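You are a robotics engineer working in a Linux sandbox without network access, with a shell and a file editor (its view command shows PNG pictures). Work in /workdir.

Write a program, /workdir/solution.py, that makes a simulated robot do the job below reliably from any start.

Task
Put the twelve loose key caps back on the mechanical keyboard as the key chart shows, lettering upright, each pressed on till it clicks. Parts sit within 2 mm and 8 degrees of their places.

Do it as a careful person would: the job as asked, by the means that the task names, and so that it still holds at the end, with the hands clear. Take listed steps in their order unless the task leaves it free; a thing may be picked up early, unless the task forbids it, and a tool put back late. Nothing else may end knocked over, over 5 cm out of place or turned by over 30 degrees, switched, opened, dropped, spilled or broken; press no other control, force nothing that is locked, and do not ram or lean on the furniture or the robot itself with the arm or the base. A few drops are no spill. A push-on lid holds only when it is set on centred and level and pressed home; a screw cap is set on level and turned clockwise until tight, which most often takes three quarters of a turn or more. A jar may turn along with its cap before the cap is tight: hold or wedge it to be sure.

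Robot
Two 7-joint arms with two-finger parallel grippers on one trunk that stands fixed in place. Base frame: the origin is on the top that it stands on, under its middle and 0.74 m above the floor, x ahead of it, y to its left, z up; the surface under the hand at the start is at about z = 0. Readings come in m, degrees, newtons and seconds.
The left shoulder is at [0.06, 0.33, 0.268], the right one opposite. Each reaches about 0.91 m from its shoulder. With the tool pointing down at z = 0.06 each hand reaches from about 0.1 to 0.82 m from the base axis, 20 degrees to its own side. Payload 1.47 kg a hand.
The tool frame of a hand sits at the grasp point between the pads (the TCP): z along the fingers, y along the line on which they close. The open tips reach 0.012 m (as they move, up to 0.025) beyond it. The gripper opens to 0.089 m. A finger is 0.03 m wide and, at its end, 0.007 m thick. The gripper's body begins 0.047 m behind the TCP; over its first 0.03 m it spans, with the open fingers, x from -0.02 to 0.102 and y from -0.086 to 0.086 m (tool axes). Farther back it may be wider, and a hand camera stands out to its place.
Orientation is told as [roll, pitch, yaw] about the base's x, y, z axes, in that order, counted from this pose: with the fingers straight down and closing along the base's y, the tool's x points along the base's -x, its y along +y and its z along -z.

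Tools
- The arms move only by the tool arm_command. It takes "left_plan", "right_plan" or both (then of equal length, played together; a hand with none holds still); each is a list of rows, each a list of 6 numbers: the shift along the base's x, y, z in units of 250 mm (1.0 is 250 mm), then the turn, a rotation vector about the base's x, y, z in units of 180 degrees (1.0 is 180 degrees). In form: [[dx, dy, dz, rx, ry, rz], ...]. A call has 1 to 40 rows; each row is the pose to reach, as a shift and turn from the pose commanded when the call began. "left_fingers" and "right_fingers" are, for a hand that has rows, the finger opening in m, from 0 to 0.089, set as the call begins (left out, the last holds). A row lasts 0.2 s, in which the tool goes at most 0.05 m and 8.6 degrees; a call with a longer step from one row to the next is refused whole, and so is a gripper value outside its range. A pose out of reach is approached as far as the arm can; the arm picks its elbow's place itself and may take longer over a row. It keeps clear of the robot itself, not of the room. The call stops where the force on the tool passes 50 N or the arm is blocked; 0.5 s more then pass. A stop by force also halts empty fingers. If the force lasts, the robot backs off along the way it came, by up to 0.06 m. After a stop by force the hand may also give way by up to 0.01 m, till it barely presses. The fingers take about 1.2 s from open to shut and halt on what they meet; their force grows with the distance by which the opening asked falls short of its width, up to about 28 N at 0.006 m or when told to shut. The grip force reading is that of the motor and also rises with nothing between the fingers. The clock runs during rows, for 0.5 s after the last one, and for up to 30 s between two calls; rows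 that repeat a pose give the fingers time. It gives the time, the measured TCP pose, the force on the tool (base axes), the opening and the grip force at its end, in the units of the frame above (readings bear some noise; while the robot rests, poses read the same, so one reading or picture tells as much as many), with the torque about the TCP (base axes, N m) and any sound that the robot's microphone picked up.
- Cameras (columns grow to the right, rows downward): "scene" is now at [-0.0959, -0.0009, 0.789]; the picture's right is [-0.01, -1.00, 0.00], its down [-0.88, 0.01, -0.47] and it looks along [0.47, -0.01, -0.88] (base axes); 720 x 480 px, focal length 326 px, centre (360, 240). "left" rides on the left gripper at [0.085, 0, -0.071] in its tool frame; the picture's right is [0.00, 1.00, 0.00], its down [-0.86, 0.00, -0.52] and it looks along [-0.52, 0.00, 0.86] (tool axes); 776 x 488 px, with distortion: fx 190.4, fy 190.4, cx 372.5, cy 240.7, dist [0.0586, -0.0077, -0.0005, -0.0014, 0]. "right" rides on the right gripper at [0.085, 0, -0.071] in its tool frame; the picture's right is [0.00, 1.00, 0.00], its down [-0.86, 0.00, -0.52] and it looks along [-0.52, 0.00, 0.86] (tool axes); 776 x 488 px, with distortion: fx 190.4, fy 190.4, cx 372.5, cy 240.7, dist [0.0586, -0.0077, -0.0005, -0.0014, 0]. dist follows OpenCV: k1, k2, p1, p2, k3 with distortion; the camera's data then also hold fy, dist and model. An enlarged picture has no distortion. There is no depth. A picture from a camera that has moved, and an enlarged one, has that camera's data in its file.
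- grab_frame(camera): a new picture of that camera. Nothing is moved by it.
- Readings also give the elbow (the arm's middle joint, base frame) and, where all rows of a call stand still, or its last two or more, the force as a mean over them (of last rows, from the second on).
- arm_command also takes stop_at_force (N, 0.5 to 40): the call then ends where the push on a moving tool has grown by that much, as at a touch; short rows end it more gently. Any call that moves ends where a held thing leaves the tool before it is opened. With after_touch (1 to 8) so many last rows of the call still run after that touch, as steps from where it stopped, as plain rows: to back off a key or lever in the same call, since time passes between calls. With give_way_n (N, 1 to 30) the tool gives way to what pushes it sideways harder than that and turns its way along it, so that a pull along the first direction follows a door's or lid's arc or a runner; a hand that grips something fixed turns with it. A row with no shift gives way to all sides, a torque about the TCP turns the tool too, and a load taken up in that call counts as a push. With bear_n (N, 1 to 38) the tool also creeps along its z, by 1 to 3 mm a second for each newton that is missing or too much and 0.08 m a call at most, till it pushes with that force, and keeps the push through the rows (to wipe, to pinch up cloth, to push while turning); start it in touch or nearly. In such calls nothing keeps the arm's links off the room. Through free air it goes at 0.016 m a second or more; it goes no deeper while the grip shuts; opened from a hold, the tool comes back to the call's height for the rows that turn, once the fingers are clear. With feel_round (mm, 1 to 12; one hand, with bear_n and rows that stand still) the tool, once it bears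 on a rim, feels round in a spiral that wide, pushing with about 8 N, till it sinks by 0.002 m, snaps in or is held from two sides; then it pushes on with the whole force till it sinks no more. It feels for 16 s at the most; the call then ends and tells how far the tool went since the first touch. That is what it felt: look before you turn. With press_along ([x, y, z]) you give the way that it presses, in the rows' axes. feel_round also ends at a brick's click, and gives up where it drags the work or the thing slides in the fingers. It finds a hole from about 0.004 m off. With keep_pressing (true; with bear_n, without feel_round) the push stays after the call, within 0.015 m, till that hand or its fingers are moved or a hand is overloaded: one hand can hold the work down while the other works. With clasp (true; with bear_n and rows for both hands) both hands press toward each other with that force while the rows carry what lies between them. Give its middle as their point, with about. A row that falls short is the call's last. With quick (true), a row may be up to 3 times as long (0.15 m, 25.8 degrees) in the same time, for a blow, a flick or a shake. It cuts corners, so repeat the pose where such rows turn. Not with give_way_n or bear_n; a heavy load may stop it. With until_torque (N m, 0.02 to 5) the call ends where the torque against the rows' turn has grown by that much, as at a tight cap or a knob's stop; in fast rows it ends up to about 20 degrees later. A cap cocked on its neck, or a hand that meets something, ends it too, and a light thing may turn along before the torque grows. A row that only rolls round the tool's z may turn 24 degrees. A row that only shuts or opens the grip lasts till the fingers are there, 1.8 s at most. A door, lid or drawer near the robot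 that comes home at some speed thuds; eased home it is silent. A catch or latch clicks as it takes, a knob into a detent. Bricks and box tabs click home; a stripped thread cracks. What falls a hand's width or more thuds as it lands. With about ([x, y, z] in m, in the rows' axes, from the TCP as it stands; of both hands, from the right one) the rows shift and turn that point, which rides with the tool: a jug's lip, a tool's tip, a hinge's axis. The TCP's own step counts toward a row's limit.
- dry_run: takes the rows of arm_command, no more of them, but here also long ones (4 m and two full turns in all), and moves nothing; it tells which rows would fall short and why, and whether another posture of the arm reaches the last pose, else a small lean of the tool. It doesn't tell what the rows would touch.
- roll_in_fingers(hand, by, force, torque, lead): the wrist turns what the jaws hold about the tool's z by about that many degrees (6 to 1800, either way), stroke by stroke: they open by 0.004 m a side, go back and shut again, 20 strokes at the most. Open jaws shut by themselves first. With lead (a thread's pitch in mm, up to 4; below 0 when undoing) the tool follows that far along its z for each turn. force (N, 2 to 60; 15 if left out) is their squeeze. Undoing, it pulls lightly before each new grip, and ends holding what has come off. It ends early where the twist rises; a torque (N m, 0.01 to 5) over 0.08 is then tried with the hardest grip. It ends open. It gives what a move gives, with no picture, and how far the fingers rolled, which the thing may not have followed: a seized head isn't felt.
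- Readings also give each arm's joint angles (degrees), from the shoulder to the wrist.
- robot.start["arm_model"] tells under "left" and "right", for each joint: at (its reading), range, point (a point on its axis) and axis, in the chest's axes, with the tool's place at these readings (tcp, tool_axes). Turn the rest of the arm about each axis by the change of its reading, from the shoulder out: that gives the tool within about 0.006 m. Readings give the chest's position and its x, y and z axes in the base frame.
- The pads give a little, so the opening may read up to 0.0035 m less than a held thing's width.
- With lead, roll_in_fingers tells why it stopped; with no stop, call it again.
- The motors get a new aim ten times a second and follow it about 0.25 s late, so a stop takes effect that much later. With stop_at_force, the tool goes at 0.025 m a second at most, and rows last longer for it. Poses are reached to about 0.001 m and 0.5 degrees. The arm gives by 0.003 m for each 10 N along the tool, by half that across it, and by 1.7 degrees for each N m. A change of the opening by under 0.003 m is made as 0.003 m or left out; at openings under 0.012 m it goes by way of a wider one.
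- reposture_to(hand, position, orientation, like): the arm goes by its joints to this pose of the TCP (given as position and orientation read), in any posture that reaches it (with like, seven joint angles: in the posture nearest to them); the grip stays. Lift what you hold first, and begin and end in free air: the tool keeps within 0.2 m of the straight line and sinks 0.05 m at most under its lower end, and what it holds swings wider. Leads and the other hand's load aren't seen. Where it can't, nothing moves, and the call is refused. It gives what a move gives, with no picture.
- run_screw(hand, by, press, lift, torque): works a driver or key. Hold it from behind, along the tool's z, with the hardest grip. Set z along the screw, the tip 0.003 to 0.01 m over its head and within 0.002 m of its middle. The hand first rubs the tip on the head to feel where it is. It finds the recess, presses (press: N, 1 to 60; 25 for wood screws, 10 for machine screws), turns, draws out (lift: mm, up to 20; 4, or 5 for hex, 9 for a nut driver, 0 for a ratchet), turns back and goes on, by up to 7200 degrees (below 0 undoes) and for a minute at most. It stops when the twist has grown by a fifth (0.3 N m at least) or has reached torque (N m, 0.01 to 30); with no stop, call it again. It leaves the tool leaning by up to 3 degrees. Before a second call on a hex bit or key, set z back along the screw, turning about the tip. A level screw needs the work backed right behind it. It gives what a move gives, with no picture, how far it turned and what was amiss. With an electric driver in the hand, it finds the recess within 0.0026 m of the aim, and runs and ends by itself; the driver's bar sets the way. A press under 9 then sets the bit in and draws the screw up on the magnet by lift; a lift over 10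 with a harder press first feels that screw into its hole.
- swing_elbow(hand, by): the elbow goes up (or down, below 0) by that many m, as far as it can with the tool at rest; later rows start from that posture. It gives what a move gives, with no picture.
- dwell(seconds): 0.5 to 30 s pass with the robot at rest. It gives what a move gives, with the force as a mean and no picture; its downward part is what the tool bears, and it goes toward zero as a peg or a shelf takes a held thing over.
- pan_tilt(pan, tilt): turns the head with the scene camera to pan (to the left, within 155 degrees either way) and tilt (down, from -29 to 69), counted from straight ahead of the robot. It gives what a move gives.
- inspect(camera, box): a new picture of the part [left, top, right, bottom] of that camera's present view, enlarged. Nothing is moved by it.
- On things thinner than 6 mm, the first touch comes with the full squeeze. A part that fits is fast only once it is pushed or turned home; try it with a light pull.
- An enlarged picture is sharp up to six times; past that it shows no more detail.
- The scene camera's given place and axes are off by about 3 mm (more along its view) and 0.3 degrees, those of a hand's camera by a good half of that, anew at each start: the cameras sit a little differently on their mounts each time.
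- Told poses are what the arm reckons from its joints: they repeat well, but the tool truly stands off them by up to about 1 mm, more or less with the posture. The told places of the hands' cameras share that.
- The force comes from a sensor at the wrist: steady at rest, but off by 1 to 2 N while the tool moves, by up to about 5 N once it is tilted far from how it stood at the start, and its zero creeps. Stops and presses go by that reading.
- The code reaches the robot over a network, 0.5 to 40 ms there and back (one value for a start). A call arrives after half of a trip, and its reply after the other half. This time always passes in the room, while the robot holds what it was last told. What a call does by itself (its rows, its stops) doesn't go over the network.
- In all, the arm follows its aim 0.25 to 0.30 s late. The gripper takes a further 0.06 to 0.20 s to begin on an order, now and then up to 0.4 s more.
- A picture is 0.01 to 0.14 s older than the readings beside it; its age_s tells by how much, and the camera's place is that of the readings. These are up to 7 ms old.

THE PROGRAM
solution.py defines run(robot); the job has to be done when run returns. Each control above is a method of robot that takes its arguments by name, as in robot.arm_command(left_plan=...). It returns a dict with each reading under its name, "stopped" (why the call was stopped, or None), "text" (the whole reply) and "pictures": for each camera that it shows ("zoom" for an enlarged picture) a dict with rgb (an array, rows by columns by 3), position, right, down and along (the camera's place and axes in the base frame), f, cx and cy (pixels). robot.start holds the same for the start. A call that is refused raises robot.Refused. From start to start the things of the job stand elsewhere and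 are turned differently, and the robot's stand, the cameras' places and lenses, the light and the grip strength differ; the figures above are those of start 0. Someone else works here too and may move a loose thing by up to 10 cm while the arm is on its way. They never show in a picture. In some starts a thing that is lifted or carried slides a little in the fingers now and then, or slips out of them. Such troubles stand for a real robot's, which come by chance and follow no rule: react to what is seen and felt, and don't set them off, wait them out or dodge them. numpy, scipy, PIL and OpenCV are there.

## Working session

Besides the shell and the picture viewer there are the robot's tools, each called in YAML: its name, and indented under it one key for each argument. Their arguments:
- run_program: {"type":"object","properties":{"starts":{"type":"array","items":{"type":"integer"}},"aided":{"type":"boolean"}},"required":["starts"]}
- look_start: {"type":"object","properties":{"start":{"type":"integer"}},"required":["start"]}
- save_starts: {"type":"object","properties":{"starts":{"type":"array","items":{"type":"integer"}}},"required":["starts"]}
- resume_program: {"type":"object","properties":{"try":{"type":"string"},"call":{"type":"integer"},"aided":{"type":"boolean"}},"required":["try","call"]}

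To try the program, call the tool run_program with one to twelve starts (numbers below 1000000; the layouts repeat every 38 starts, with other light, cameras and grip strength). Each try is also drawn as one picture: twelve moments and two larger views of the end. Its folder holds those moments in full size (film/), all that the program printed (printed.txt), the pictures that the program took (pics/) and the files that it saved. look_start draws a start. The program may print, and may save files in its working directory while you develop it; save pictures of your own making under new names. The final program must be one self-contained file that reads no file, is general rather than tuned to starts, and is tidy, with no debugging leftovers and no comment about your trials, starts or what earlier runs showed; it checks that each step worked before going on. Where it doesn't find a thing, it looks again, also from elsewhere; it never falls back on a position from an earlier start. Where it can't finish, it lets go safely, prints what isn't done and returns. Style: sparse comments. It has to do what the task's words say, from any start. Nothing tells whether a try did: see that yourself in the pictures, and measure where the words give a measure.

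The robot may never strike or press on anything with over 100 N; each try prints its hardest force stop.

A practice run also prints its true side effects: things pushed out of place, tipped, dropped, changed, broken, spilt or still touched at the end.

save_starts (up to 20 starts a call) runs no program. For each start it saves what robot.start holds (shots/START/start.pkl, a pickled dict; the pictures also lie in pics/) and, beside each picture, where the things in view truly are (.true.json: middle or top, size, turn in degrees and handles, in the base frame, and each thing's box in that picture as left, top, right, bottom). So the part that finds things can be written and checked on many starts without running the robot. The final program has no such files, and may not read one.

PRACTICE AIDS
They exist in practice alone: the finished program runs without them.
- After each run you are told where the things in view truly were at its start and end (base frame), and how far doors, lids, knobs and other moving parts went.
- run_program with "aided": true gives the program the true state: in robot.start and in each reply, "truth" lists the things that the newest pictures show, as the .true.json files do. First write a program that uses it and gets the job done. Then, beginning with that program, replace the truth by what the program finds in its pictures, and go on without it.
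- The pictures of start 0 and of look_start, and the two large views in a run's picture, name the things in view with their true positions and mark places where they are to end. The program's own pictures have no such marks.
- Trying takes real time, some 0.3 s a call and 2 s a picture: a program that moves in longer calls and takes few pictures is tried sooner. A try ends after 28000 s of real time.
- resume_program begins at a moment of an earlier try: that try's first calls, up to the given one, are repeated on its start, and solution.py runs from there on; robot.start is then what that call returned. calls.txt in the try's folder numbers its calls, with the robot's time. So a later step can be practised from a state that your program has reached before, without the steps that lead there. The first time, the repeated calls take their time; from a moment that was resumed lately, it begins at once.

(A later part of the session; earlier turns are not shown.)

```bash
cd /workdir; cat src/p8_job*
```

```text
# ---------------------------------------------------------------- the job

NUDGES = np.array([(0, 0, 0), (1.4, 0, 0), (-1.4, 0, 0), (0, 1.4, 0), (0, -1.4, 0), (2.6, 0, 0), (-2.6, 0, 0)]) / 1000
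ON_STEM = 0.0036  # a cap that stays higher than this over its seat has missed the stem


class Job:
    def __init__(self, robot):
        self.rig, self.room = Rig(robot), Room()
        self.caps, self.seated, self.failures = [], set(), Counter()
        self.tints, self.calibration = {}, dict.fromkeys(HANDS, 0.0)
        self.rows = {}  # the keyboard's pose as each hand last saw it
        self.parked, self.barred = set(), {hand: [] for hand in HANDS}
        self.held = None

    # -- moving about

    def space(self, hand, width=None, but=None, laden=False):
        caps = [cap.pose.world(TOP / 2) for cap in self.caps if cap is not but]
        return Space(self.rig.arms[hand], self.room, width or self.rig.width(hand), self.rig.body(hand), caps, laden,
                     self.barred[hand])

    def holds(self, hand):
        return self.held is not None and self.held.hand == hand

    def check(self, stopped):
        if self.held and (self.rig.width(self.held.hand) < 0.008 or "left the tool" in str(stopped)):
            lost, self.held = self.held, None
            note("  DROP at", self.rig.pose(lost.hand).p, self.rig.width(lost.hand), stopped, self.rig.state.get("heard"))
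            raise Trouble(f"F{lost.number} slipped out of the fingers")
        if stopped:
            raise Trouble(stopped)

    def travel(self, hand, q, goal=None):
        rig, arm = self.rig, self.rig.arms[hand]
        route = self.space(hand, laden=self.holds(hand)).route(rig.joints(hand), q)
        if route is None:
            raise Trouble(f"no clear way for the {hand} arm")
        self.parked.discard(hand)
        legs = [leg for a, b in zip([rig.joints(hand)] + route, route) for leg in arm.legs(a, b)]
        for leg in legs:
            self.check(rig.reposture(hand, leg, goal if leg is legs[-1] else None))
        note("  travel", hand, len(route), len(legs), "off", np.abs(rig.joints(hand) - q).max().round(1), "t", rig.state["t"])

    def park(self, hand):
        if hand not in self.parked:
            self.travel(hand, PARK * self.rig.arms[hand].sign)
            self.parked.add(hand)

    def approach(self, visit):
        """Brings the hand over its goal; a posture that does not lead on to it is not tried again."""
        hand = visit.hand
        self.park(HANDS[hand == "left"])
        self.barred[hand].append(visit.q)
        self.travel(hand, visit.q, visit.above)
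        if not self.rig.reaches(hand, visit.goal):
            raise Trouble(f"the {hand} hand cannot go on from there")
        self.barred[hand].pop()

    def nearest(self, options):
        return min(options, key=lambda visit: visit.cost + effort(self.rig.joints(visit.hand), visit.q))

    def back_off(self):
        """Lifts the working hand clear; only a cap that is known to be held goes with it."""
        rig = self.rig
        for hand in set(HANDS) - self.parked:
            if not self.holds(hand) and 0.005 < rig.width(hand) < RELEASE - 0.003:
                rig.grip(hand, RELEASE)
            tool = rig.pose(hand)
            if tool.p[2] < 0.11:
                rig.move(hand, standing_off(tool), step=0.008, stop_at_force=6)
            if not self.holds(hand):
                rig.grip(hand, OPEN)

    # -- looking round

    def sight(self, name):
        view = self.rig.look(name)
        if name not in self.tints:
            self.tints[name] = desk_tint(view)
        return Sight(view, self.tints[name], self.rig.balls())

    def calibrate(self, hand):
        rig = self.rig
        if self.calibration[hand] < 0.95:
            tool, width = rig.pose(hand), rig.width(hand)
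            error, share = camera_error(rig.look_at(hand, tool.world(finger_outline(width)[0])), tool, width)
            if share > max(self.calibration[hand], 0.6):
                rig.mounts[hand].p += error @ tool.R
                self.calibration[hand] = share
                note("  mount", hand, rig.mounts[hand].p * 1000, share)

    def begin(self):
        rig = self.rig
        rig.turn_head(0, 62)
        measure_desk(self.room, [self.sight("scene")])
        for hand in HANDS:
            self.check(rig.shift(hand, UP * max(0.36 - rig.pose(hand).p[2], 0), rest=4, fingers=OPEN))
        for hand in HANDS:
            self.park(hand)
            self.calibrate(hand)

    def survey(self):
        room = self.room
        for hand in HANDS:
            self.park(hand)
        sights = {name: self.sight(name) for name in ("scene",) + HANDS}
        everywhere = list(sights.values())
        measure_desk(room, everywhere)
        score, keyboard, _ = find_keyboard([sight.view for sight in everywhere], [0.3, 0], 0.8)
        if score < 0.6:
            raise Trouble("the keyboard is not in view")
        room.keyboard, self.rows = keyboard, dict.fromkeys(HANDS, keyboard)
        chart = find_chart(room, everywhere)
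        map_clutter(room, everywhere)
        self.caps = []
        self.read_spots(sights)
        note("survey", score, room.keyboard.p, room.keyboard.yaw, chart, sorted((c.number or 0, round(float(c.score), 2)) for c in self.caps))

    def read_spots(self, sights):
        """Adds the caps that these sights show, reading each in an enlarged picture."""
        spots = {name: sight.spots(self.room) for name, sight in sights.items()}
        fresh = []
        for point in np.concatenate(list(spots.values())):
            near = grid(span(0.006, 0.003), span(0.006, 0.003)) + point
            known = any(norm(cap.pose.p[:2] - point[:2]) < 0.016 for cap in self.caps + fresh)
            if not known and not any(sight.bare(near) for sight in sights.values()):
                fresh.append(Cap(Pose.flat(*point[:2], 0)))
        self.caps += fresh
        for name, sight in sights.items():
            views = []
            for cap in fresh:
                middle = cap.pose.world(TOP)
                if cap.score > 0.93 or not len(spots[name]) or norm(spots[name] - middle).min() > 0.016:
                    continue
                if sight.view.grain(middle) > 0.0052:
                    continue
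                around = grid(span(0.016, 0.016), span(0.016, 0.016)) + middle
                views = [view for view in views if view.shows(around).all()] + views
                if not views or not views[0].shows(around).all():
                    views.insert(0, self.rig.look_at(name, around))
                self.take_reading(cap, read_cap(views[0], Pose.flat(*middle[:2], 0), 0.008))

    def take_reading(self, cap, reading):
        if reading and reading.score + min(reading.lead, 0.04) > cap.score:
            cap.pose, cap.number, cap.score = reading.pose, reading.number, reading.score + min(reading.lead, 0.04)

    # -- choosing what to do

    def neighbours(self, number):
        """The sides on which a seated cap stands right next to this one's slot."""
        return [side for side in (-1, 1) if number + side in self.seated and (number + side - 1) // 4 == (number - 1) // 4]

    def leaves_gap(self, number):
        return not self.neighbours(number) and any((other - 1) // 4 == (number - 1) // 4 for other in self.seated)

    def square_grips(self, number):
        """Grips for seating; the wide pads keep off a seated neighbour."""
        return [Grip(side, offset=-0.005 * sum(self.neighbours(number))) for side in (0, 180)]

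    def picks(self, hand, cap, grips, thorough=False):
        """(grip, visit) for each way to take this cap with one of these grips."""
        found = []
        for opening in {grip.opening for grip in grips}:
            alike = [grip for grip in grips if grip.opening == opening]
            poses = [cap.pose * grip.tool() for grip in alike]
            found += [(alike[visit.index], visit)
                      for visit in visits(hand, self.space(hand, opening, but=cap), poses, thorough=thorough)]
        return found

    def seats(self, hand, number, tools, thorough=False):
        """Visits to a cap's slot for these poses of the tool in the cap's axes."""
        poses = [slot_pose(self.rows[hand], number) * tool for tool in tools]
        return visits(hand, self.space(hand, RELEASE), [pose.shifted(UP * 0.012) for pose in poses],
                      [pose.shifted(UP * STAND_OFF) for pose in poses], thorough)

    def direct_plans(self, hand, cap):
        """(cost, cap, grip, visit) for taking this cap straight to its slot."""
        grips, start = self.square_grips(cap.number), self.rig.joints(hand)
        picks = self.picks(hand, cap, grips)
        seats = self.seats(hand, cap.number, [grip.tool() for grip in grips]) if picks else []
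        return [(pick.cost + seat.cost + effort(pick.q, seat.q) + 0.5 * effort(start, pick.q)
                 + 120 * (hand in self.parked), cap, grip, pick)
                for grip, pick in picks for seat in seats if pick.index == seat.index]

    def other_plans(self, cap):
        """Plans for taking this cap to where it can be gripped better."""
        plans = []
        for level, (grips, enough) in enumerate(zip(OTHER_GRIPS, (200, 450, np.inf))):
            plans += [(visit.cost + grip.cost + 0.3 * effort(self.rig.joints(hand), visit.q), cap, grip, visit)
                      for hand in HANDS for grip, visit in self.picks(hand, cap, grips, level > 0)]
            if any(plan[0] < enough for plan in plans):
                break
        return plans

    def choose(self):
        """The next cap, its grip and the visit that picks it up."""
        ranks = {cap: self.failures[cap.number] + 2.5 * self.leaves_gap(cap.number) for cap in self.caps
                 if cap.number and cap.number not in self.seated and self.failures[cap.number] < 10}
        for rank in sorted(set(ranks.values())):
            caps = [cap for cap in ranks if ranks[cap] == rank]
            plans = [plan for cap in caps for hand in HANDS for plan in self.direct_plans(hand, cap) if plan[0] < 700]
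            for cap in caps:
                plans = plans or self.other_plans(cap)
            if plans:
                return min(plans, key=lambda plan: plan[0])[1:]
        return None

    # -- picking up and putting down

    def examine(self, hand, cap):
        """Reads the cap from just above it; false if it is not the one that was expected."""
        view = self.rig.look_at(hand, cap.pose.world(TOP))
        reading = read_cap(view, cap.pose, 0.009)
        note("  examine", reading and f"{reading.number} {reading.score:.3f} {reading.lead:.3f} "
             f"{((reading.pose.p - cap.pose.p) * 1000).round(1)} {wrap(reading.pose.yaw - cap.pose.yaw):.1f}")
        if reading is None or reading.score < 0.88 or reading.lead < 0.02:
            self.caps.remove(cap)
            self.read_spots({hand: self.sight(hand)})
            return False
        expected = reading.number == cap.number and abs(wrap(reading.pose.yaw - cap.pose.yaw)) < 10
        cap.pose, cap.number, cap.score = reading.pose, reading.number, 1.0
        return expected

    def pick(self, cap, grip, visit):
        rig, hand = self.rig, visit.hand
        if abs(rig.width(hand) - grip.opening) > 0.002:
            self.check(rig.shift(hand, UP * 0.02 * (rig.pose(hand).p[2] < 0.12)))
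            rig.grip(hand, grip.opening)
        self.approach(visit)
        if grip.opening < 0.04:
            self.calibrate(hand)
        if not self.examine(hand, cap):
            return
        at = cap.pose * grip.tool()
        near = at.shifted(-0.012 * at.R[:, 2])
        self.check(rig.move(hand, near, step=0.012))
        self.check(rig.settle(hand, near, 0.0005))
        self.check(rig.shift(hand, at.p - near.p, step=0.004, stop_at_force=6))
        self.check(rig.settle(hand, at, 0.0005))
        rig.grip(hand, 0)
        note("  gripped", rig.width(hand), rig.state[hand + "_grasp_force"], ((rig.pose(hand).p - at.p) * 1000).round(1))
        pose = self.look_in_hand(Hold(hand, cap.number, rig.pose(hand).inverse() * (cap.pose * Pose.flat(0, 0, grip.skew))))
        if not 0.012 < rig.width(hand) < 0.0195 or pose is None:
            raise Trouble(f"F{cap.number} is not between the fingers")
        self.caps.remove(cap)
        self.held = Hold(hand, cap.number, pose)
        self.check(rig.move(hand, standing_off(at), step=0.008))

    def look_in_hand(self, hold):
        """How the cap sits in the fingers, by its legend; None if that doesn't show."""
        tool = self.rig.pose(hold.hand)
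        guess = tool * hold.pose
        view = self.rig.look_at(hold.hand, guess.world(TOP))
        reading = read_cap(view, guess, 0.007)
        note("  in hand", *([reading.number, round(reading.score, 3), "p", (tool.local(reading.pose.p) * 1000).round(1),
             "r", rotvec(tool.R.T @ reading.pose.R @ hold.pose.R.T).round(1)[2]] if reading else []), "w", self.rig.width(hold.hand))
        if reading is None or reading.score < 0.8 or reading.number != hold.number:
            return None
        return tool.inverse() * reading.pose

    def still_held(self):
        """Whether the cap sits in the fingers as it did when it was gripped."""
        before, now = self.held.pose, self.look_in_hand(self.held)
        return now is not None and norm(now.p - before.p) < 0.0008 and angle(now.R @ before.R.T) < 3

    def put_down(self):
        rig, hold, hand = self.rig, self.held, self.held.hand
        visit, pose = self.resting_place(hold)
        self.approach(visit)
        at = pose * hold.pose.inverse()
        self.check(rig.move(hand, at.shifted(UP * 0.012), step=0.012))
        rig.move(hand, at.shifted(-UP * 0.001), step=0.0012, stop_at_force=3)
        note("  put down", pose.p, pose.yaw, ((rig.pose(hand).p - at.p) * 1000).round(1), bool(rig.state["stopped"]))
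        rig.grip(hand, OPEN)
        self.held = None
        self.caps.append(Cap(pose, hold.number))
        self.check(rig.move(hand, standing_off(at).shifted(UP * 0.005), step=0.01))

    def resting_place(self, hold):
        """A free place on the desk from which the held cap can go straight to its slot."""
        rig, room, hand = self.rig, self.room, hold.hand
        points = room.cells()[::6, ::6].reshape(-1, 3)
        others = [other.pose.p for other in self.caps]
        free = room.on_desk(points, 0.08) & (room.to_things(points) > 0.05) & (norm(points) > 0.15)
        free &= np.all([norm(points - other) > 0.05 for other in others], 0)
        free &= np.all([norm(points - arm.shoulder * [1, 1, 0]) > 0.2 for arm in rig.arms.values()], 0)
        points = points[free]
        slot = slot_pose(room.keyboard, hold.number).p
        points = points[np.argsort(norm(points - rig.pose(hand).p) + 0.7 * norm(points - slot))]
        tools = [grip.tool() for grip in self.square_grips(hold.number)]
        seats = {taker: self.seats(taker, hold.number, tools) for taker in HANDS}
        for batch in np.array_split(points[:160], 20):
            places = [Pose.flat(*point[:2], yaw) for point in batch[::2] for yaw in range(0, 360, 30)]
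            poses = [place * hold.pose.inverse() for place in places]
            puts = visits(hand, self.space(hand, OPEN), poses, thorough=hold.pose.R[2, 2] > -0.9)
            onward = np.full(len(places), np.inf)
            for taker in HANDS:
                poses = [place * tool for place in places for tool in tools]
                for pick in visits(taker, self.space(taker, OPEN), poses):
                    for seat in seats[taker]:
                        if seat.index == pick.index % 2:
                            cost = pick.cost + seat.cost + 0.5 * effort(pick.q, seat.q) + 100 * (taker != hand)
                            onward[pick.index // 2] = min(onward[pick.index // 2], cost)
            costs = [put.cost + effort(rig.joints(hand), put.q) + onward[put.index] for put in puts]
            if costs and np.isfinite(min(costs)):
                put = puts[np.argmin(costs)]
                return put, places[put.index]
        raise Trouble("no free place to put a cap down")

    # -- seating

    def look_at_row(self, hand, number):
        rig = self.rig
        for _ in range(3):
            stem = slot_pose(self.rows[hand], number).p
            below = np.r_[rig.camera(hand).eye.p[:2], SLIDER_Z]
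            view = rig.look_at(hand, [stem + 0.2 * (stem - below), below + 0.3 * (below - stem)])
            fit = fit_row(view, self.rows[hand], set(NUMBERS) - self.seated)
            if fit is None or number not in fit[1]:
                break
            note("  row", sorted(map(int, fit[1])), ((slot_pose(fit[0], number).p - stem) * 1000).round(1), round(fit[0].p[2] * 1000, 1), round(fit[0].yaw, 2))
            self.rows[hand] = fit[0]
            if norm(slot_pose(fit[0], number).p - stem) < 0.0015:
                return
        raise Trouble(f"the stem for F{number} is not where it was")

    def carry(self):
        """Takes the held cap to its slot, or to where it can be gripped better."""
        hold = self.held
        square = abs(hold.pose.R[1, 1]) > 0.99 and hold.pose.R[2, 2] < -0.99
        seats = self.seats(hold.hand, hold.number, [hold.pose.inverse()]) if square else []
        if seats:
            self.approach(self.nearest(seats))
            if self.seat():
                return
            self.failures[hold.number] += 1
        self.put_down()

    def push(self, hand, home, probe, most):
        """Presses down in small steps till it clicks; gives whether it did, and the height left over home."""
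        rig = self.rig
        start = home.shifted(UP * 0.009)
        self.check(rig.shift(hand, start.p - rig.pose(hand).p, step=0.004, stop_at_force=5))
        self.check(rig.settle(hand, start, 0.0003))
        zero, clicked, trace = rig.force(hand), False, []
        for _ in range(24):
            force, off = rig.force(hand) - zero, rig.pose(hand).p - home.p
            trace.append(f"{off[2] * 1000:.1f}:{force[2]:.0f}")
            if clicked or force[2] > (probe if off[2] > ON_STEM else most) or off[2] < -0.004:
                break
            aside = 0.0001 * force if force[2] > 2 else -0.6 * off
            stopped = rig.shift(hand, np.r_[aside[:2], -0.0015], step=0.001, rest=1)
            clicked = "snap" in str(rig.state.get("heard"))
            if stopped:
                break
        note("  push", clicked, " ".join(trace), "xy", (off * 1000)[:2].round(1), "F", force.round(1), rig.width(hand))
        rig.move(hand, rig.pose(hand), step=0.003)
        return clicked, off[2]

    def seat(self):
        """Sets the held cap on its stem; false if it is still in the hand."""
        rig, hold, hand = self.rig, self.held, self.held.hand
        offset = hold.pose.inverse().p[0]
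        rubbed = sum(side * offset > -0.004 for side in self.neighbours(hold.number))
        for nudge in NUDGES:
            self.look_at_row(hand, hold.number)
            slot = slot_pose(self.rows[hand], hold.number)
            home = slot.shifted(slot.R @ nudge) * hold.pose.inverse()
            self.check(rig.move(hand, home.shifted(UP * 0.02), step=0.012))
            self.check(rig.settle(hand, home.shifted(UP * 0.02), 0.0005))
            steady = self.still_held()
            note("  seat", hold.number, "nb", self.neighbours(hold.number), "rubbed", rubbed, "nudge", nudge[:2] * 1000, steady)
            clicked, height = self.push(hand, home, 7 + 9 * rubbed, 30) if steady else (False, np.inf)
            if clicked or -0.004 < height < ON_STEM:
                rig.grip(hand, RELEASE)
                self.held = None
                self.check(rig.move(hand, home.shifted(UP * STAND_OFF), step=0.01))
                if not clicked:
                    self.press_home(hand, hold.number)
                self.seated.add(hold.number)
                self.confirm(hand, hold.number)
                return True
            self.check(rig.move(hand, home.shifted(UP * STAND_OFF), step=0.006, stop_at_force=5))
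            if not steady:
                break
        return False

    def on_slot(self, hand, number):
        slot = slot_pose(self.rows[hand], number)
        reading = read_cap(self.rig.look_at(hand, slot.world(TOP)), slot, 0.004)
        note("  on slot", reading and f"{reading.number} {reading.score:.3f} {(slot.local(reading.pose.p) * 1000).round(1)} {wrap(reading.pose.yaw - slot.yaw):.1f}")
        return (reading is not None and reading.number == number and norm(reading.pose.p - slot.p) < 0.003
                and abs(wrap(reading.pose.yaw - slot.yaw)) < 8)

    def confirm(self, hand, number):
        if not self.on_slot(hand, number):
            self.seated.discard(number)
            raise Trouble(f"F{number} is not on its stem")

    def press_home(self, hand, number):
        """Presses a cap that stands on its stem with an edge of the shut fingertips."""
        rig = self.rig
        self.confirm(hand, number)
        turns = [turn("z", side) @ TOOL_DOWN @ turn("y", lean) for side in (0, 180) for lean in (10, -10)]
        tools = [Pose(TOP - R @ [-0.0145 * np.sign(R[2, 0]), 0, TIP - 0.0007], R) for R in turns]
        options = self.seats(hand, number, tools)
        if not options:
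            raise Trouble(f"F{number} is out of the fingertips' reach")
        visit = self.nearest(options)
        rig.grip(hand, 0)
        self.approach(visit)
        clicked, height = self.push(hand, slot_pose(self.rows[hand], number) * tools[visit.index], 12, 41)
        self.check(rig.move(hand, visit.above, step=0.01))
        rig.grip(hand, RELEASE)
        if not clicked and height > 0.001:
            raise Trouble(f"F{number} does not click")

    # -- the whole job

    def step(self):
        if self.held:
            return self.carry()
        plan = self.choose()
        if plan is None:
            raise Trouble("caps are missing")
        cap, grip, visit = plan
        note(f"F{cap.number}", cap.pose.p, round(cap.pose.yaw), grip, visit.hand, visit.q.round(), round(visit.cost))
        self.pick(cap, grip, visit)

    def run(self):
        self.begin()
        stale, troubles = True, 0
        for _ in range(100):
            if len(self.seated) == len(NUMBERS) or troubles > 8:
                break
            try:
                if stale:
                    self.back_off()
                    self.survey()
                    stale = False
                self.step()
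            except Trouble as trouble:
                print(trouble)
                stale, troubles = True, troubles + 1
        self.back_off()
        for hand in HANDS:
            try:
                self.park(hand)
            except Trouble as trouble:
                print(trouble)
        print("seated", len(self.seated), "missing", sorted(set(NUMBERS) - self.seated), "troubles", troubles)


def run(robot):
    Job(robot).run()
```

```bash
cd /workdir; cat src/p4_legend* src/p5_survey* src/p6_close*
```

```text
# ---------------------------------------------------------------- reading the caps

# Outlines of the bold sans lettering, in hundredths of the type size.
GLYPHS = {
    "F": "57,69 7,69 7,0 21,0 21,25 56,25 56,36 21,36 21,58 57,58",
    "0": "25,70 18,68 13,65 8,58 4,43 4,26 7,13 13,4 23,-1 33,-1 43,4 49,14 52,29 52,42 49,56 45,63 40,67 35,69"
         " / 27,59 31,58 35,55 38,44 37,22 35,13 30,10 26,10 22,13 19,20 18,27 19,51 22,56",
    "1": "24,69 7,58 7,47 24,57 24,10 7,10 7,0 53,0 53,10 37,10 37,69",
    "2": "13,67 6,60 4,50 17,49 21,57 27,59 32,58 35,54 35,48 30,40 15,26 6,16 3,10 3,0 51,0 51,11 19,11 24,18"
         " 43,35 47,40 50,49 48,60 42,67 32,70 21,70",
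    "3": "19,69 12,66 7,61 4,51 17,50 21,57 26,59 31,58 35,55 36,50 35,44 30,41 20,40 20,30 35,27 38,22 37,15"
         " 34,12 28,10 21,12 16,20 2,19 7,7 15,1 25,-1 38,0 48,6 52,15 52,22 49,28 45,32 38,35 44,38 48,43 50,48"
         " 49,58 46,64 38,69 28,70",
    "4": "31,69 2,25 2,14 33,14 33,0 46,0 46,14 55,14 55,24 46,24 46,69 / 33,55 33,24 13,24",
    "5": "7,69 4,31 17,31 24,35 30,35 36,31 38,22 35,14 29,10 22,11 18,14 16,19 3,18 5,10 10,4 18,0 29,-1 39,1"
         " 46,6 51,13 53,24 51,33 45,41 38,45 26,46 18,42 19,58 48,58 48,69",
    "6": "24,70 15,66 7,56 4,44 4,25 7,12 13,4 20,0 33,-1 43,3 49,9 52,19 51,32 45,41 36,45 25,44 17,39 18,48"
         " 21,55 27,59 33,58 37,52 50,54 46,63 40,68 34,70"
         " / 26,34 34,32 38,25 38,19 36,14 33,11 29,10 22,13 18,21 19,29 22,33",
    "7": "4,69 4,58 38,58 22,32 15,11 14,0 28,0 32,22 40,39 51,58 51,69",
    "8": "20,69 10,64 5,56 5,49 10,39 15,36 9,32 5,27 3,21 3,13 7,6 15,1 23,-1 38,0 46,5 51,13 52,21 51,26 48,31"
         " 40,36 48,43 50,48 50,55 47,63 39,68 31,70 / 24,30 32,30 37,26 37,15 32,9 24,9 18,13 17,23 19,28"
         " / 26,60 32,59 36,54 36,45 34,42 29,40 22,42 19,47 20,56 22,59",
    "9": "30,70 19,69 11,65 7,60 4,50 4,42 6,35 9,30 13,26 19,24 27,24 38,29 36,17 30,10 23,10 17,17 5,15 6,10"
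         " 11,4 15,1 22,-1 35,0 42,5 49,14 52,28 51,46 47,59 40,67"
         " / 26,59 31,58 34,56 37,47 36,38 28,34 22,36 19,39 18,45 19,54 23,58",
}
INK_CELL, INK_SIZE = 0.00005, 401
TOP = UP * CAP_HEIGHT


def grid(xs, ys, z=0.0):
    x, y = np.meshgrid(xs, ys)
    return np.dstack([x, y, np.full_like(x, z)])


def span(half, step):
    return np.arange(-round(half / step), round(half / step) + 1) * step


def standardise(values):
    values = values - values.mean(-1, keepdims=True)
    return values / (norm(values)[..., None] + 1e-6)


@functools.cache
def ink_map(number, blur):
    outlines, advance = [], 0
    for letter in f"F{number}":
        for outline in GLYPHS[letter].split("/"):
            outlines.append(np.array([point.split(",") for point in outline.split()], float) + [advance, 0])
        advance += 61.1 if letter == "F" else 55.6
    heights = np.concatenate(outlines)[:, 1]
    scale = min(0.00687 / np.ptp(heights), 0.0119 / advance)
    middle = [advance / 2, (heights.max() + heights.min()) / 2]
    fine = [(((outline - middle) * scale + [0, 0.00067]) / INK_CELL + INK_SIZE / 2) * 4 - 0.5 for outline in outlines]
    image = cv2.fillPoly(np.zeros((INK_SIZE * 4,) * 2, np.float32), [np.rint(x).astype(np.int32) for x in fine], 1)
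    image = cv2.resize(image, (INK_SIZE,) * 2, interpolation=cv2.INTER_AREA)
    return cv2.GaussianBlur(image, (0, 0), blur / INK_CELL)


def ink_at(number, blur, points):
    cells = np.moveaxis(points[..., 1::-1], -1, 0) / INK_CELL + INK_SIZE // 2
    return ndimage.map_coordinates(ink_map(number, round(blur, 4)), cells, order=1)


@functools.cache
def legend_bank():
    """Every legend at every turn, on a disc of half-millimetre cells."""
    points = grid(span(0.0065, 0.0005), span(0.0065, 0.0005))
    inside, yaws = norm(points) < 0.0066, np.arange(0, 360, 10)
    bank = [[ink_at(number, 0.0004, points[inside] @ turn("z", yaw)) for yaw in yaws] for number in NUMBERS]
    return inside, yaws, standardise(np.array(bank, np.float32))


@dataclass
class Reading:
    number: int
    pose: Pose
    score: float
    lead: float = 0.0


def align(view, pose, points, shades, slack):
    """Moves a pattern, within its slack (mm and degrees, own axes), till it lies on the picture's."""
    points = points.reshape(-1, 3)
    free = np.diag(np.array(slack, float))[np.nonzero(slack)]
    u, v = standardise(points[:, :2].T)
    shadows = np.linalg.qr(np.transpose([u ** i * v ** j for i in range(3) for j in range(4) if i + j < 4]))[0]

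    def level(values):
        return standardise(values - shadows @ (values @ shadows))

    shades = level(shades.ravel())

    def moved(x):
        by = x @ free
        return pose * Pose(by[:3] / 1000, Rotation.from_rotvec(by[3:], degrees=True).as_matrix())

    def misfit(x):
        return np.r_[level(np.sqrt(view.shade(moved(x).world(points)))) - shades, 0.01 * x]

    def slope(x):
        return np.array([(misfit(x + d) - misfit(x - d)) / 0.04 for d in 0.02 * np.eye(len(x))]).T

    fit = least_squares(misfit, np.zeros(len(free)), slope, method="lm", xtol=1e-3, ftol=1e-3, max_nfev=30)
    return moved(fit.x), 1 - (fit.fun[:len(shades)] ** 2).sum() / 2


def fit_legend(view, pose, number, slack=(3, 3, 0, 0, 0, 10)):
    grain = view.grain(pose.world(TOP))
    step = max(0.00015, 0.6 * grain)
    points = grid(span(0.0062, step), span(0.005, step) + 0.0006)
    top, score = align(view, pose.shifted(pose.R @ TOP), points, -ink_at(number, max(0.0001, 0.8 * grain), points), slack)
    return Reading(number, top.shifted(-top.R @ TOP), score)


def read_cap(view, guess, reach=0.005):
    """The legend that shows best in the plane of the guessed cap's top, within reach of its middle."""
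    inside, yaws, bank = legend_bank()
    steps = span(reach + 0.0065, 0.0005)
    fine = (steps[:, None] + span(0.00017, 0.00017)).ravel()
    patch = cv2.resize(view.sample(guess.world(grid(fine, fine, CAP_HEIGHT)), view.gray), (len(steps),) * 2,
                       interpolation=cv2.INTER_AREA)
    ink = 1 - patch / (cv2.morphologyEx(patch, cv2.MORPH_CLOSE, disc(3)) + 3)
    windows = np.lib.stride_tricks.sliding_window_view(ink, inside.shape)[:, :, inside]
    scores = np.tensordot(bank, standardise(windows), (2, 2)) * np.minimum(windows.std(-1) / 0.06, 1)
    best = scores.reshape(len(NUMBERS), -1).max(1)
    readings = []
    for n in np.argsort(-best)[:4]:
        if best[n] > max(0.5, best.max() - 0.12):
            k, row, column = np.unravel_index(scores[n].argmax(), scores[n].shape)
            x, y = steps[np.array([column, row]) + len(inside) // 2]
            readings.append(fit_legend(view, guess * Pose.flat(x, y, yaws[k]), NUMBERS[n]))
    readings.sort(key=lambda reading: -reading.score)
    if not readings or readings[0].score < 0.72:
        return None
    readings[0].lead = readings[0].score - readings[1].score if len(readings) > 1 else 0.1
    return readings[0]


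# ---------------------------------------------------------------- finding things on the desk

# Keys in pitches: row's middle, from, to, brightness.
KEYS = [(y, 0, 15, 0.6) for y in (1.2, 0.2, -0.8, -1.8, -2.8)] + [
    (1.2, 0, 13, 1), (0.2, 1.5, 13.5, 1), (-0.8, 1.75, 12.75, 1), (-1.8, 2.25, 12.25, 1), (-2.8, 3.75, 10, 1),
    (2.8, 0, 1, 1), (-1.8, 16.25, 17.25, 1)] + [(y, 15.25, 18.25, 1) for y in (2.8, 1.2, 0.2, -2.8)]


def blueness(view):
    rgb = cv2.GaussianBlur(view.rgb.astype(np.float32), (0, 0), 0.7) + 4
    return np.log(rgb[..., 2] / rgb[..., 0])


def desk_tint(view):
    points = grid(span(0.3, 0.01) + 0.3, span(0.55, 0.01))
    values = view.sample(points, blueness(view))[view.shows(points)]
    return np.median(values[np.abs(values - np.percentile(values, 85)) < 0.1])


def disc(radius):
    return cv2.getStructuringElement(cv2.MORPH_ELLIPSE, (2 * radius + 1,) * 2)


def unhidden(eye, points, balls):
    """Which points no ball hides from the eye."""
    middles, radius = balls
    towards, far = middles - eye, norm(middles - eye)
    keep = far > radius + 0.012
    towards, edge = (towards / far[:, None])[keep], np.sqrt(1 - (radius[keep] / far[keep]) ** 2)
    rays = (points - eye).reshape(-1, 3).astype(np.float32)
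    rays /= norm(rays)[:, None]
    clear = [(part @ towards.T.astype(np.float32) < edge).all(1) for part in np.array_split(rays, len(rays) // 4000 + 1)]
    return np.concatenate(clear).reshape(points.shape[:-1])


def unblocked(eye, points, room):
    """Which points neither the keyboard nor the chart hides from the eye."""
    rays = (eye - points) / (eye[2] - points[..., 2:])
    heights = (0.002, 0.012, 0.025, 0.05, 0.08, 0.11, 0.14, 0.16, 0.172)
    return np.all([room.to_things(points + rays * height) > 0.003 for height in heights if height < eye[2]], 0)


class Sight:
    """A plain picture of the desk, with what the robot hid of it."""

    def __init__(self, view, tint, balls):
        self.view, self.balls = view, balls
        self.off_desk = tint - blueness(view)

    def open(self, points):
        seen = self.view.shows(points)
        seen[seen] = unhidden(self.view.eye.p, points[seen], self.balls)
        return seen

    def desk(self, points):
        return (np.abs(self.view.sample(points, self.off_desk)) < 0.13) & self.view.shows(points)

    def bare(self, points):
        """Whether nothing but the desk shows at all these points."""
        return bool(self.view.shows(points).all() and (self.view.sample(points, self.off_desk) < 0.07).all())

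    def spots(self, room):
        """Places of the small things that lie on the desk."""
        points = cv2.resize(room.cells(), None, fx=2, fy=2, interpolation=cv2.INTER_LINEAR) + TOP / 2
        off = np.clip(self.view.sample(points, self.off_desk), 0, 0.3)
        small = cv2.GaussianBlur(cv2.morphologyEx(off, cv2.MORPH_TOPHAT, disc(8)), (0, 0), 2)
        peaks = (small == cv2.dilate(small, disc(6))) & (small > 0.06)
        points = points[peaks][np.argsort(-small[peaks])]
        return points[self.open(points) & unblocked(self.view.eye.p, points, room) & room.on_desk(points)]


def measure_desk(room, sights):
    """Takes the desk's far and side edges as walls."""
    points = room.cells()
    desk = cv2.morphologyEx(np.any([sight.desk(points) for sight in sights], 0).astype(np.uint8),
                            cv2.MORPH_OPEN, disc(2))
    xs, ys = points[desk.sum(1) > 12, 0, 0], points[0, desk.sum(0) > 12, 1]
    if not len(xs) or not len(ys):
        raise Trouble("the desk is not in view")
    room.desk = np.array([[xs.min(), ys.min()], [xs.max(), ys.max()]])


def scan(image, pattern, cell, middle, yaws):
    """Where the pattern matches best in a square top view round this middle: score and pose."""
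    best, half = (-1.0, None), (len(image) - 1) / 2
    for yaw in yaws:
        turned = cv2.warpAffine(image, cv2.getRotationMatrix2D((half, half), float(yaw), 1), image.shape)
        scores = cv2.matchTemplate(turned, pattern, cv2.TM_CCOEFF_NORMED)
        _, score, _, corner = cv2.minMaxLoc(scores)
        if score > best[0]:
            offset = (corner + (np.array(pattern.shape[::-1]) - 1) / 2 - half) * cell
            best = score, Pose.flat(*middle[:2], yaw) * Pose.flat(*offset, 0)
    return best


def keyboard_pattern(cell):
    points = grid(span(0.178, cell), span(0.068, cell), KEY_TOP - 0.003)
    x, y = points[..., 0] / PITCH + 9.125, points[..., 1] / PITCH
    shades, soft = np.zeros(x.shape, np.float32), max(cell, 0.005) / PITCH
    for row, begin, end, level in KEYS:
        inside = np.minimum(np.minimum(x - begin, end - x), 0.52 - np.abs(y - row))
        shades = np.maximum(shades, level * np.clip(inside / soft + 0.4, 0, 1))
    return points, shades.astype(np.float32)


def fit_keyboard(view, guess):
    points, shades = keyboard_pattern(0.002)
    return align(view, guess, points, shades, (10, 10, 0, 0, 0, 4))


def find_keyboard(views, middle, reach):
    """Score, pose and view of the best match within reach of this middle."""
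    cell, found = 0.006, []
    points = grid(span(reach, cell) + middle[0], span(reach, cell) + middle[1], KEY_TOP)
    grain = np.random.default_rng(0).normal(0, 6, points.shape[:2]).astype(np.float32)
    for view in views:
        image = view.sample(points, cv2.GaussianBlur(view.gray, (0, 0), 1)) + grain
        _, guess = scan(image, keyboard_pattern(cell)[1], cell, middle, range(0, 360, 5))
        pose, score = fit_keyboard(view, guess)
        found.append((score, pose, view))
    return max(found, key=lambda match: match[0])


def covered(room, sights, points):
    """1 where something covers the desk in every sight, -1 where the desk shows, 0 where it is hidden."""
    seen = [sight.open(points) & unblocked(sight.view.eye.p, points, room) for sight in sights]
    desk = np.any([sight.desk(points) for sight in sights], 0)
    return np.where(desk, -1, np.any(seen, 0)).astype(np.float32)


def find_chart(room, sights):
    """The tent card behind the keyboard, by the front and the ends of its foot."""
    cell, middle = 0.003, room.keyboard.world([0, 0.25, 0])
    room.chart = None
    points = grid(span(0.42, cell) + middle[0], span(0.42, cell) + middle[1])
    image = np.where(room.to_keyboard(points) < 0.02, -1, covered(room, sights, points)).astype(np.float32)
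    foot = grid(span(CHART[0] / 2 + 0.03, cell), span(0.03, cell))
    pattern = np.float32((np.abs(foot[..., 0]) < CHART[0] / 2) & (foot[..., 1] > 0))
    score, front = scan(cv2.GaussianBlur(image, (0, 0), 1), pattern, cell, middle, room.keyboard.yaw + span(40, 1))
    if score > 0.75:
        room.chart = front * Pose.flat(0, CHART[1] / 2, 0)
    return score


def map_clutter(room, sights):
    points = room.cells()
    room.clutter = None
    things = (covered(room, sights, points) > 0) & room.on_desk(points) & (room.to_things(points) > 0.015)
    things = cv2.morphologyEx(things.astype(np.uint8), cv2.MORPH_OPEN, disc(4))
    room.clutter = np.minimum(cv2.distanceTransform(1 - things, cv2.DIST_L2, 5) * room.CELL, 1)


# ---------------------------------------------------------------- close looks with a hand's camera

# Outline of a finger in mm, y from its pad: end, end, outward.
FINGER_EDGES = [
    ((14.4, 3, 24.4), (14.4, 6.6, 24.4), (0, 0, 1.5)),
    ((14.4, 7.5, 22.6), (14.4, 7.5, 7.6), (0, 1, 0)),
    ((14.4, 8.2, 5.8), (14.4, 10.4, 5.8), (0, 0, 1.5)),
    ((14.4, 11.5, 3.6), (14.4, 11.5, -3.4), (0, 1, 0)),
    ((10.4, 0, 24.1), (-7.6, 0, 24.1), (0, -1, 0)),
]


def finger_outline(width):
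    """Points on both fingers' edges and their outward directions, in the tool's axes."""
    points = np.concatenate([np.linspace(a, b, 8) for a, b, _ in FINGER_EDGES]) / 1000 + [0, width / 2, 0]
    outward = np.repeat([edge[2] for edge in FINGER_EDGES], 8, 0)
    return np.r_[points, points * [1, -1, 1]], np.r_[outward, outward * [1, -1, 1]]


def camera_error(view, tool, width):
    """How far the camera stands from its supposed place, by the fingers, and the share of their outline seen."""
    points, outward = finger_outline(width)
    points, outward, error = tool.world(points), outward @ tool.R.T, np.zeros(3)
    for reach, step, gap, gain in ((0.008, 0.0008, 0.0007, 3), (0.001, 0.0002, 0.0002, 0.3),
                                   (0.0002, 0.00005, 0.00012, 0.3)):
        errors = error + np.array(list(itertools.product(span(reach, step), repeat=3)))
        seen = points - errors[:, None]
        dark = view.shade(points - error - 0.001 * outward).mean() + 10
        contrast = (view.shade(seen + gap * outward) - view.shade(seen - gap * outward)) / dark
        best = np.tanh(gain * contrast).sum(1).argmax()
        error = errors[best]
    return error, (contrast[best] > 0.08).mean()


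def slot_pose(keyboard, number):
    return keyboard * Pose.flat(SLOT_X[number - 1], ROW_Y, 0, SEAT_Z)


def find_stems(view, keyboard):
    """Middles of the red switch stems that show along the F row, in the keyboard's axes."""
    cell = float(np.clip(view.grain(keyboard.world([0, ROW_Y, SLIDER_Z])), 0.0002, 0.0003))
    local = grid(span(0.17, cell), span(0.025, cell) + ROW_Y, SLIDER_Z)
    points = keyboard.world(local)
    rgb = cv2.GaussianBlur(view.sample(points).astype(np.float32), (0, 0), 1)
    shown = view.shows(points)
    red = (rgb[..., 0] - np.maximum(rgb[..., 1], rgb[..., 2]) > 0.25 * rgb[..., 0] + 4) & shown
    red = cv2.morphologyEx(red.astype(np.uint8), cv2.MORPH_CLOSE, disc(round(0.001 / cell)))
    labels, count = ndimage.label(ndimage.binary_fill_holes(red))
    cut = set(labels[cv2.erode(shown.astype(np.uint8), disc(1), borderValue=0) == 0])
    stems = []
    for label, box in enumerate(ndimage.find_objects(labels), 1):
        blob = local[box][labels[box] == label]
        if label not in cut and 28e-6 < len(blob) * cell ** 2 < 75e-6 and 0.006 < np.ptp(blob[:, 0]) < 0.011:
            stems.append(blob.mean(0))
    return np.reshape(stems, (-1, 3))


def fit_row(view, keyboard, empty):
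    """The keyboard's pose by the stems in view, and the numbers of their slots; None if they don't fit."""
    stems = find_stems(view, keyboard)
    rays = keyboard.world(stems) - view.eye.p
    steep = norm(rays[:, :2]) < -0.85 * rays[:, 2]
    stems, rays = stems[steep], rays[steep]
    numbers = np.abs(stems[:, :1] - SLOT_X).argmin(1) + 1
    slots = np.c_[SLOT_X[numbers - 1], np.tile([ROW_Y, SLIDER_Z], (len(numbers), 1))]
    if not len(stems) or not set(numbers) <= set(empty) or norm(stems - slots).max() > 0.008:
        return None
    pivot = Pose(slots.mean(0) * [1, 1, 0], np.eye(3))

    def moved(x):
        return keyboard * pivot * Pose.flat(x[0] * 0.005, x[1] * 0.005, x[3] * 0.5, x[2] * 0.001) * pivot.inverse()

    def misfit(x):
        to_slots = moved(x).world(slots) - view.eye.p
        return np.r_[(to_slots - rays * to_slots[:, 2:] / rays[:, 2:])[:, :2].ravel() / 0.00015, x]

    fit = least_squares(misfit, np.zeros(4))
    return (moved(fit.x), set(numbers)) if np.abs(fit.fun[:-4]).max() < 6 else None
```

```bash
cd /workdir; cat dev/harness.py dev/build.py dev/load.py dev/r3.py dev/r2.py dev/v1.py dev/at.py
```

```text
# ======== practice harness
import pickle, base64, zlib, time
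np.set_printoptions(precision=4, suppress=True, linewidth=250)
CALLS = [0]; SERIAL = [0]


def note(*words):
    with open("notes.txt", "a") as f:
        print(*[np.round(w, 4) if isinstance(w, (float, np.ndarray)) else w for w in words], file=f)


class Counting:
    def __init__(self, robot):
        self._r, self.start, self.Refused = robot, robot.start, robot.Refused

    def __getattr__(self, name):
        f = getattr(self._r, name)

        def call(**k):
            r = f(**k)
            CALLS[0] += 1
            if name in ("arm_command", "reposture_to"):
                h = k.get("hand") or ("left" if "left_plan" in k else "right")
                with open("moves.txt", "a") as log:
                    print(CALLS[0], r["t"], name[:3], h[0], (np.array(k[h + "_plan"][-1][:3]) * 250).round(1) if name == "arm_command" else "", "at", np.array(r[h + "_position"]),
                          np.array(r[h + "_orientation"]), "F", np.array(r[h + "_force"]), "w", r[h + "_width"], np.round(r[h + "_joint angles"]).astype(int), r.get("heard") or "", (r["stopped"] or "")[:200], file=log)
            return r
        return call


def freeze(x, memo):
    if type(x).__name__ in globals() and type(x) is globals()[type(x).__name__] and hasattr(x, "__dict__") and not isinstance(x, dict):
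        if id(x) not in memo:
            memo[id(x)] = d = {"__class__": type(x).__name__}
            d.update({k: freeze(v, memo) for k, v in x.__dict__.items() if k not in ("robot", "gray", "shapes") and not (k == "rgb" and not KEEP_RGB[0])})
        return memo[id(x)]
    if type(x) is dict:
        return {k: freeze(v, memo) for k, v in x.items() if k not in ("pictures", "truth")}
    if type(x) in (list, tuple):
        return type(x)(freeze(v, memo) for v in x)
    return x


def thaw(x, memo):
    if type(x) is dict and "__class__" in x:
        if id(x) not in memo:
            memo[id(x)] = o = object.__new__(globals()[x["__class__"]])
            o.__dict__.update({k: thaw(v, memo) for k, v in x.items() if k != "__class__"})
            if x["__class__"] == "Arm":
                o.shapes = {}
        return memo[id(x)]
    if type(x) is dict:
        return {k: thaw(v, memo) for k, v in x.items()}
    if type(x) in (list, tuple):
        return type(x)(thaw(v, memo) for v in x)
    return x


KEEP_RGB = [False]


def dump(name, x, rgb=False):
    KEEP_RGB[0] = rgb
    with open(name, "ab") as f:
        pickle.dump(zlib.compress(pickle.dumps(freeze(x, {})), 1), f)


_placed, _read_cap, _step, _reposture, _back_off = Rig.placed, read_cap, Job.step, Rig.reposture, Job.back_off


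def placed(self, name, view):
    SERIAL[0] += 1
    view.serial, view.call, view.name = SERIAL[0], CALLS[0], name
    view = _placed(self, name, view)
    dump("views.pkl", view)
    return view


def read_cap(view, guess, reach=0.005):
    r = _read_cap(view, guess, reach)
    dump("reads.pkl", (view, guess, reach, r))
    return r


def step(self):
    note("@", CALLS[0], "t", self.rig.state["t"])
    dump("states.pkl", (CALLS[0], self))
    return _step(self)


def back_off(self):
    note("@", CALLS[0], "t", self.rig.state["t"], "back off")
    dump("states.pkl", (CALLS[0], self))
    return _back_off(self)


def reposture(self, hand, q, goal=None, splits=3):
    if splits < 3:
        note("  SPLIT @", CALLS[0], splits, hand, self.joints(hand).round().tolist(), q.round().tolist())
    return _reposture(self, hand, q, goal, splits)


Rig.placed, Job.step, Rig.reposture, Job.back_off = placed, step, reposture, back_off
RESUME = None


def run(robot):
    robot = Counting(robot)
    if RESUME:
        CALLS[0], job = thaw(pickle.loads(zlib.decompress(base64.b64decode(RESUME))), {})
        job.rig.robot = robot
        Job.begin = lambda self: None
    else:
        job = Job(robot)
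    (experiment if "experiment" in globals() else Job.run)(job)
# build.py [exp=file] [resume=RUN:CALL] [final]
import sys,glob,re,pickle,zlib,base64,ast
a=dict(x.split('=') if '=' in x else (x,1) for x in sys.argv[1:])
s=''.join(open(p).read() for p in sorted(glob.glob('/workdir/src/p?_*.py')))
if 'final' in a:
    t=ast.parse(s); L=s.split('\n')
    for n in ast.walk(t):
        if isinstance(n,ast.Expr) and isinstance(n.value,ast.Call) and getattr(n.value.func,'id','')=='note':
            for i in range(n.lineno-1,n.end_lineno): L[i]=None
    s='\n'.join(l for l in L if l is not None)
else:
    s=s.replace('print(trouble)','print("TROUBLE", str(trouble)[:80]); note("TROUBLE", trouble)')
    s+=open('/workdir/dev/harness.py').read()
    if 'exp' in a: s+='\n\n'+open('/workdir/dev/'+a['exp']).read()
    if 'resume' in a:
        run,call=a['resume'].split(':'); f=open(glob.glob(f'/workdir/runs/{run}/states.pkl')[0],'rb'); got=None
        try:
            while True:
                z=pickle.load(f)
                if pickle.loads(zlib.decompress(z))[0]==int(call): got=z
        except EOFError: pass
        s=s.replace('RESUME = None',f'RESUME = {base64.b64encode(got)!r}')
ast.parse(s); open('/workdir/solution.py','w').write(s); print(s.count('\n'),'lines')
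import pickle,glob,json,sys,os,zlib
sys.path.insert(0,'/workdir/dev')
exec(''.join(open(p).read() for p in sorted(glob.glob('/workdir/src/p?_*.py'))))
_h=open('/workdir/dev/harness.py').read()
exec(_h[_h.index('def freeze'):_h.index('KEEP_RGB = [')])
import time
from mont import mont
np.set_printoptions(precision=4,suppress=True,linewidth=200)
def note(*a): pass
def views(run):
    out=[]
    for e in pickle.load(open(glob.glob(f'/workdir/runs/{run}*/log.pkl')[0],'rb')):
        v=View.__new__(View); v.rgb=e['rgb']; v.eye=Pose(*e['eye']); v.focal=e['focal']; v.centre=e['centre']; v.lens=e['lens']; v.size=np.array(v.rgb.shape[1::-1])
        v.tag=e['tag']; v.hand=e['hand']; v.tool=e['tool'] and Pose(*e['tool']); v.width=e['width']; out.append(v)
    return out
def save(name,im): cv2.imwrite(name,im[...,::-1] if im.ndim==3 else im)
def pic(run,n,kind='zoom'):
    base=glob.glob(f'/workdir/runs/{run}*/pics/{n:03d}_{kind}.png')[0]
    d=json.load(open(base[:-3]+'json')); d['rgb']=cv2.imread(base)[...,::-1]
    return View(d)
def records(run,name):
    f=open(glob.glob(f'/workdir/runs/{run}/{name}.pkl')[0],'rb'); out=[]
    try:
        while True: out.append(thaw(pickle.loads(zlib.decompress(pickle.load(f))),{}))
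    except EOFError: return out
_files={}
def fill(run,v):
    import at
    if run not in _files:
        calls,files=at.pics(run); _files[run]=dict(zip([int(c[0]) for c in calls][::-1],files[::-1]))
    v.file=_files[run][v.call]; v.rgb=np.ascontiguousarray(cv2.imread(v.file)[...,::-1]); return v
exec(open('/workdir/dev/r2.py').read().split("if __name__")[0])
def detail(job,h,q,w=.03):
    q=np.array(q,float); arm=job.rig.arms[h]; m,r,l=arm.balls(q,w); a,b,t=job.rig.body(h)
    print(pairs(job,h,q,w)); D=capsule_distance(m[0],a,b,t)-r[:,None]
    for k in np.argsort(D.min(1))[:3]: print('  ',l[k],m[0][k],r[k],D[k].argmin(),D[k].min().round(3),a[D[k].argmin()],b[D[k].argmin()])
if __name__=='__main__':
    job=[s for s in records('024_start8','states') if s[0]==361][0][1]
    print(job.rig.joints('left'))
    for q in ([76,39,0,87,0,55,105],[79,44,0,79,0,57,98]): detail(job,'right',q)
    job=[s for s in records('024_start5','states') if s[0]==175][0][1]
    detail(job,'right',job.rig.joints('right'),.017)
exec(open('/workdir/dev/load.py').read())
def pairs(job,h,q,w):
    arm=job.rig.arms[h]; m,r,l=arm.balls(q,w); m=m[0]; a,b,t,part=arm.capsules(q,w); out=[]
    D=capsule_distance(m,a[0],b[0],t)-r[:,None]
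    for i in range(8):
        for j in range(i-1):
            out.append((round(float(D[l==i][:,part==j].min()),3),i,j))
    F=capsule_distance(m,*job.rig.body(h))-r[:,None]
    for i in range(2,8): out.append((round(float(F[l==i].min()),3),i,'fixed'))
    return [o for o in sorted(out,key=lambda o:o[0]) if o[2]=='fixed' or o[1]-o[2]>2][:5]
if __name__=='__main__':
    job=[s for s in records('019_start5','states') if s[0]==265][0][1]
    print('blocked',pairs(job,'left',np.array([20,9,43,159,153,-39,-1.]),.034))
    print('before',pairs(job,'left',np.array([25,4,37,157,160,-43,-10.]),.034))
    print('ok',pairs(job,'right',np.array([70,-33,0,176,0,37,61.]),.03))
    print('ok',pairs(job,'right',np.array([6,53,45,128,151,-75,33.]),.03))
    print('ok',pairs(job,'right',np.array([49,-3,17,151,-156,-27,-75.]),.03))
    print('ok',pairs(job,'left',np.array([36,30.5,-48.5,142.8,8.6,81.5,157.9]),.03))
# offline: plan the picks of all caps near the robot's body in all layouts
exec(open('/workdir/dev/load.py').read())
os.chdir('/workdir/dev'); from lay import things
class Fake:
    def __init__(s,st): s.start=st
def make(s):
    job=Job(Fake(pickle.load(open(f'/workdir/shots/{s}/start.pkl','rb')))); T=things(s); room=job.room
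    ch=[t for t in T if t['name']=='key chart']; kb=[t for t in T if t['name']=='mechanical keyboard']
    if kb: room.keyboard=Pose.flat(*kb[0]['centre'][:2],-90)
    else: room.keyboard=find_keyboard(list(job.rig.plain.values()),[.3,0],.8)[1]
    if ch: room.chart=Pose.flat(*ch[0]['centre'][:2],ch[0]['yaw'])
    k=room.keyboard.p; room.desk=np.array([[k[0]-.365,k[1]-.58],[k[0]+.45,1.14]])
    room.clutter=np.maximum(box_distance(room.cells(),[k[0]-.12,k[1]+.52,-1],[k[0]+.4,k[1]+1,1]),0)
    job.rows=dict.fromkeys(HANDS,room.keyboard); job.parked=set(HANDS)
    for h in HANDS: job.rig.state[h+'_joint angles']=list(PARK*job.rig.arms[h].sign); job.rig.state[h+'_width']=.03
    job.caps=[Cap(Pose.flat(*t['centre'][:2],t['yaw']),None) for t in T if t['name']=='key cap']
    return job
if __name__=='__main__':
  for s in map(int,sys.argv[1:]):
    job=make(s)
    for cap in job.caps:
        p=cap.pose.p[:2]; d=min(norm(p-[.06,.33]),norm(p-[.06,-.33]),norm(p)+.01)
        if d>.112: continue
        cap.number=6; t=time.time()
        try: _,g,v=job.choose() or (_ for _ in ()).throw(Trouble("none"))
        except Trouble as e: print(s,p,e); cap.number=None; job.failures.clear(); continue
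        cap.number=None; t1=time.time()
        sp=job.space(v.hand,g.opening); r=sp.route(job.rig.joints(v.hand),v.q)
        print(s,p,round(d*1000),v.hand[0],(g.side,g.lean,g.skew,g.offset,g.opening),v.q.round().astype(int),round(v.cost),'route',r and len(r),'t %.1f %.1f'%(t1-t,time.time()-t1),flush=True)
# pictures taken near a robot time: at.py run t0 t1
import sys,glob,re,cv2,os
sys.path.insert(0,'/workdir/dev')
from mont import mont
def pics(run):
    d=glob.glob(f'/workdir/runs/{run}')[0]
    calls=[l.split() for l in open(d+'/calls.txt') if l[0].isdigit()]
    calls=[c for c in calls if c[3] in ('inspect','grab_frame')]
    files=[f for f in sorted(glob.glob(d+'/pics/*.png'),key=lambda f:int(os.path.basename(f).split('_')[0])) if not os.path.basename(f).startswith('000')]
    return calls,files
if __name__=='__main__':
    ims=[]
    for a in sys.argv[1:]:
        run,t0,t1=a.split(':')
        calls,files=pics(run)
        k=len(files)-len(calls)
        for c,f in zip(calls,files[k:]):
            if float(t0)<=float(c[1])<=float(t1):
                print(c[:2],os.path.basename(f)); im=cv2.imread(f); cv2.putText(im,os.path.basename(f)[:-4],(5,20),0,.7,(0,255,255),2); ims.append(im)
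    cv2.imwrite('/tmp/a.png',mont(ims,2 if len(ims)<=4 else 3,None if len(ims)<=4 else (582,366)))
```

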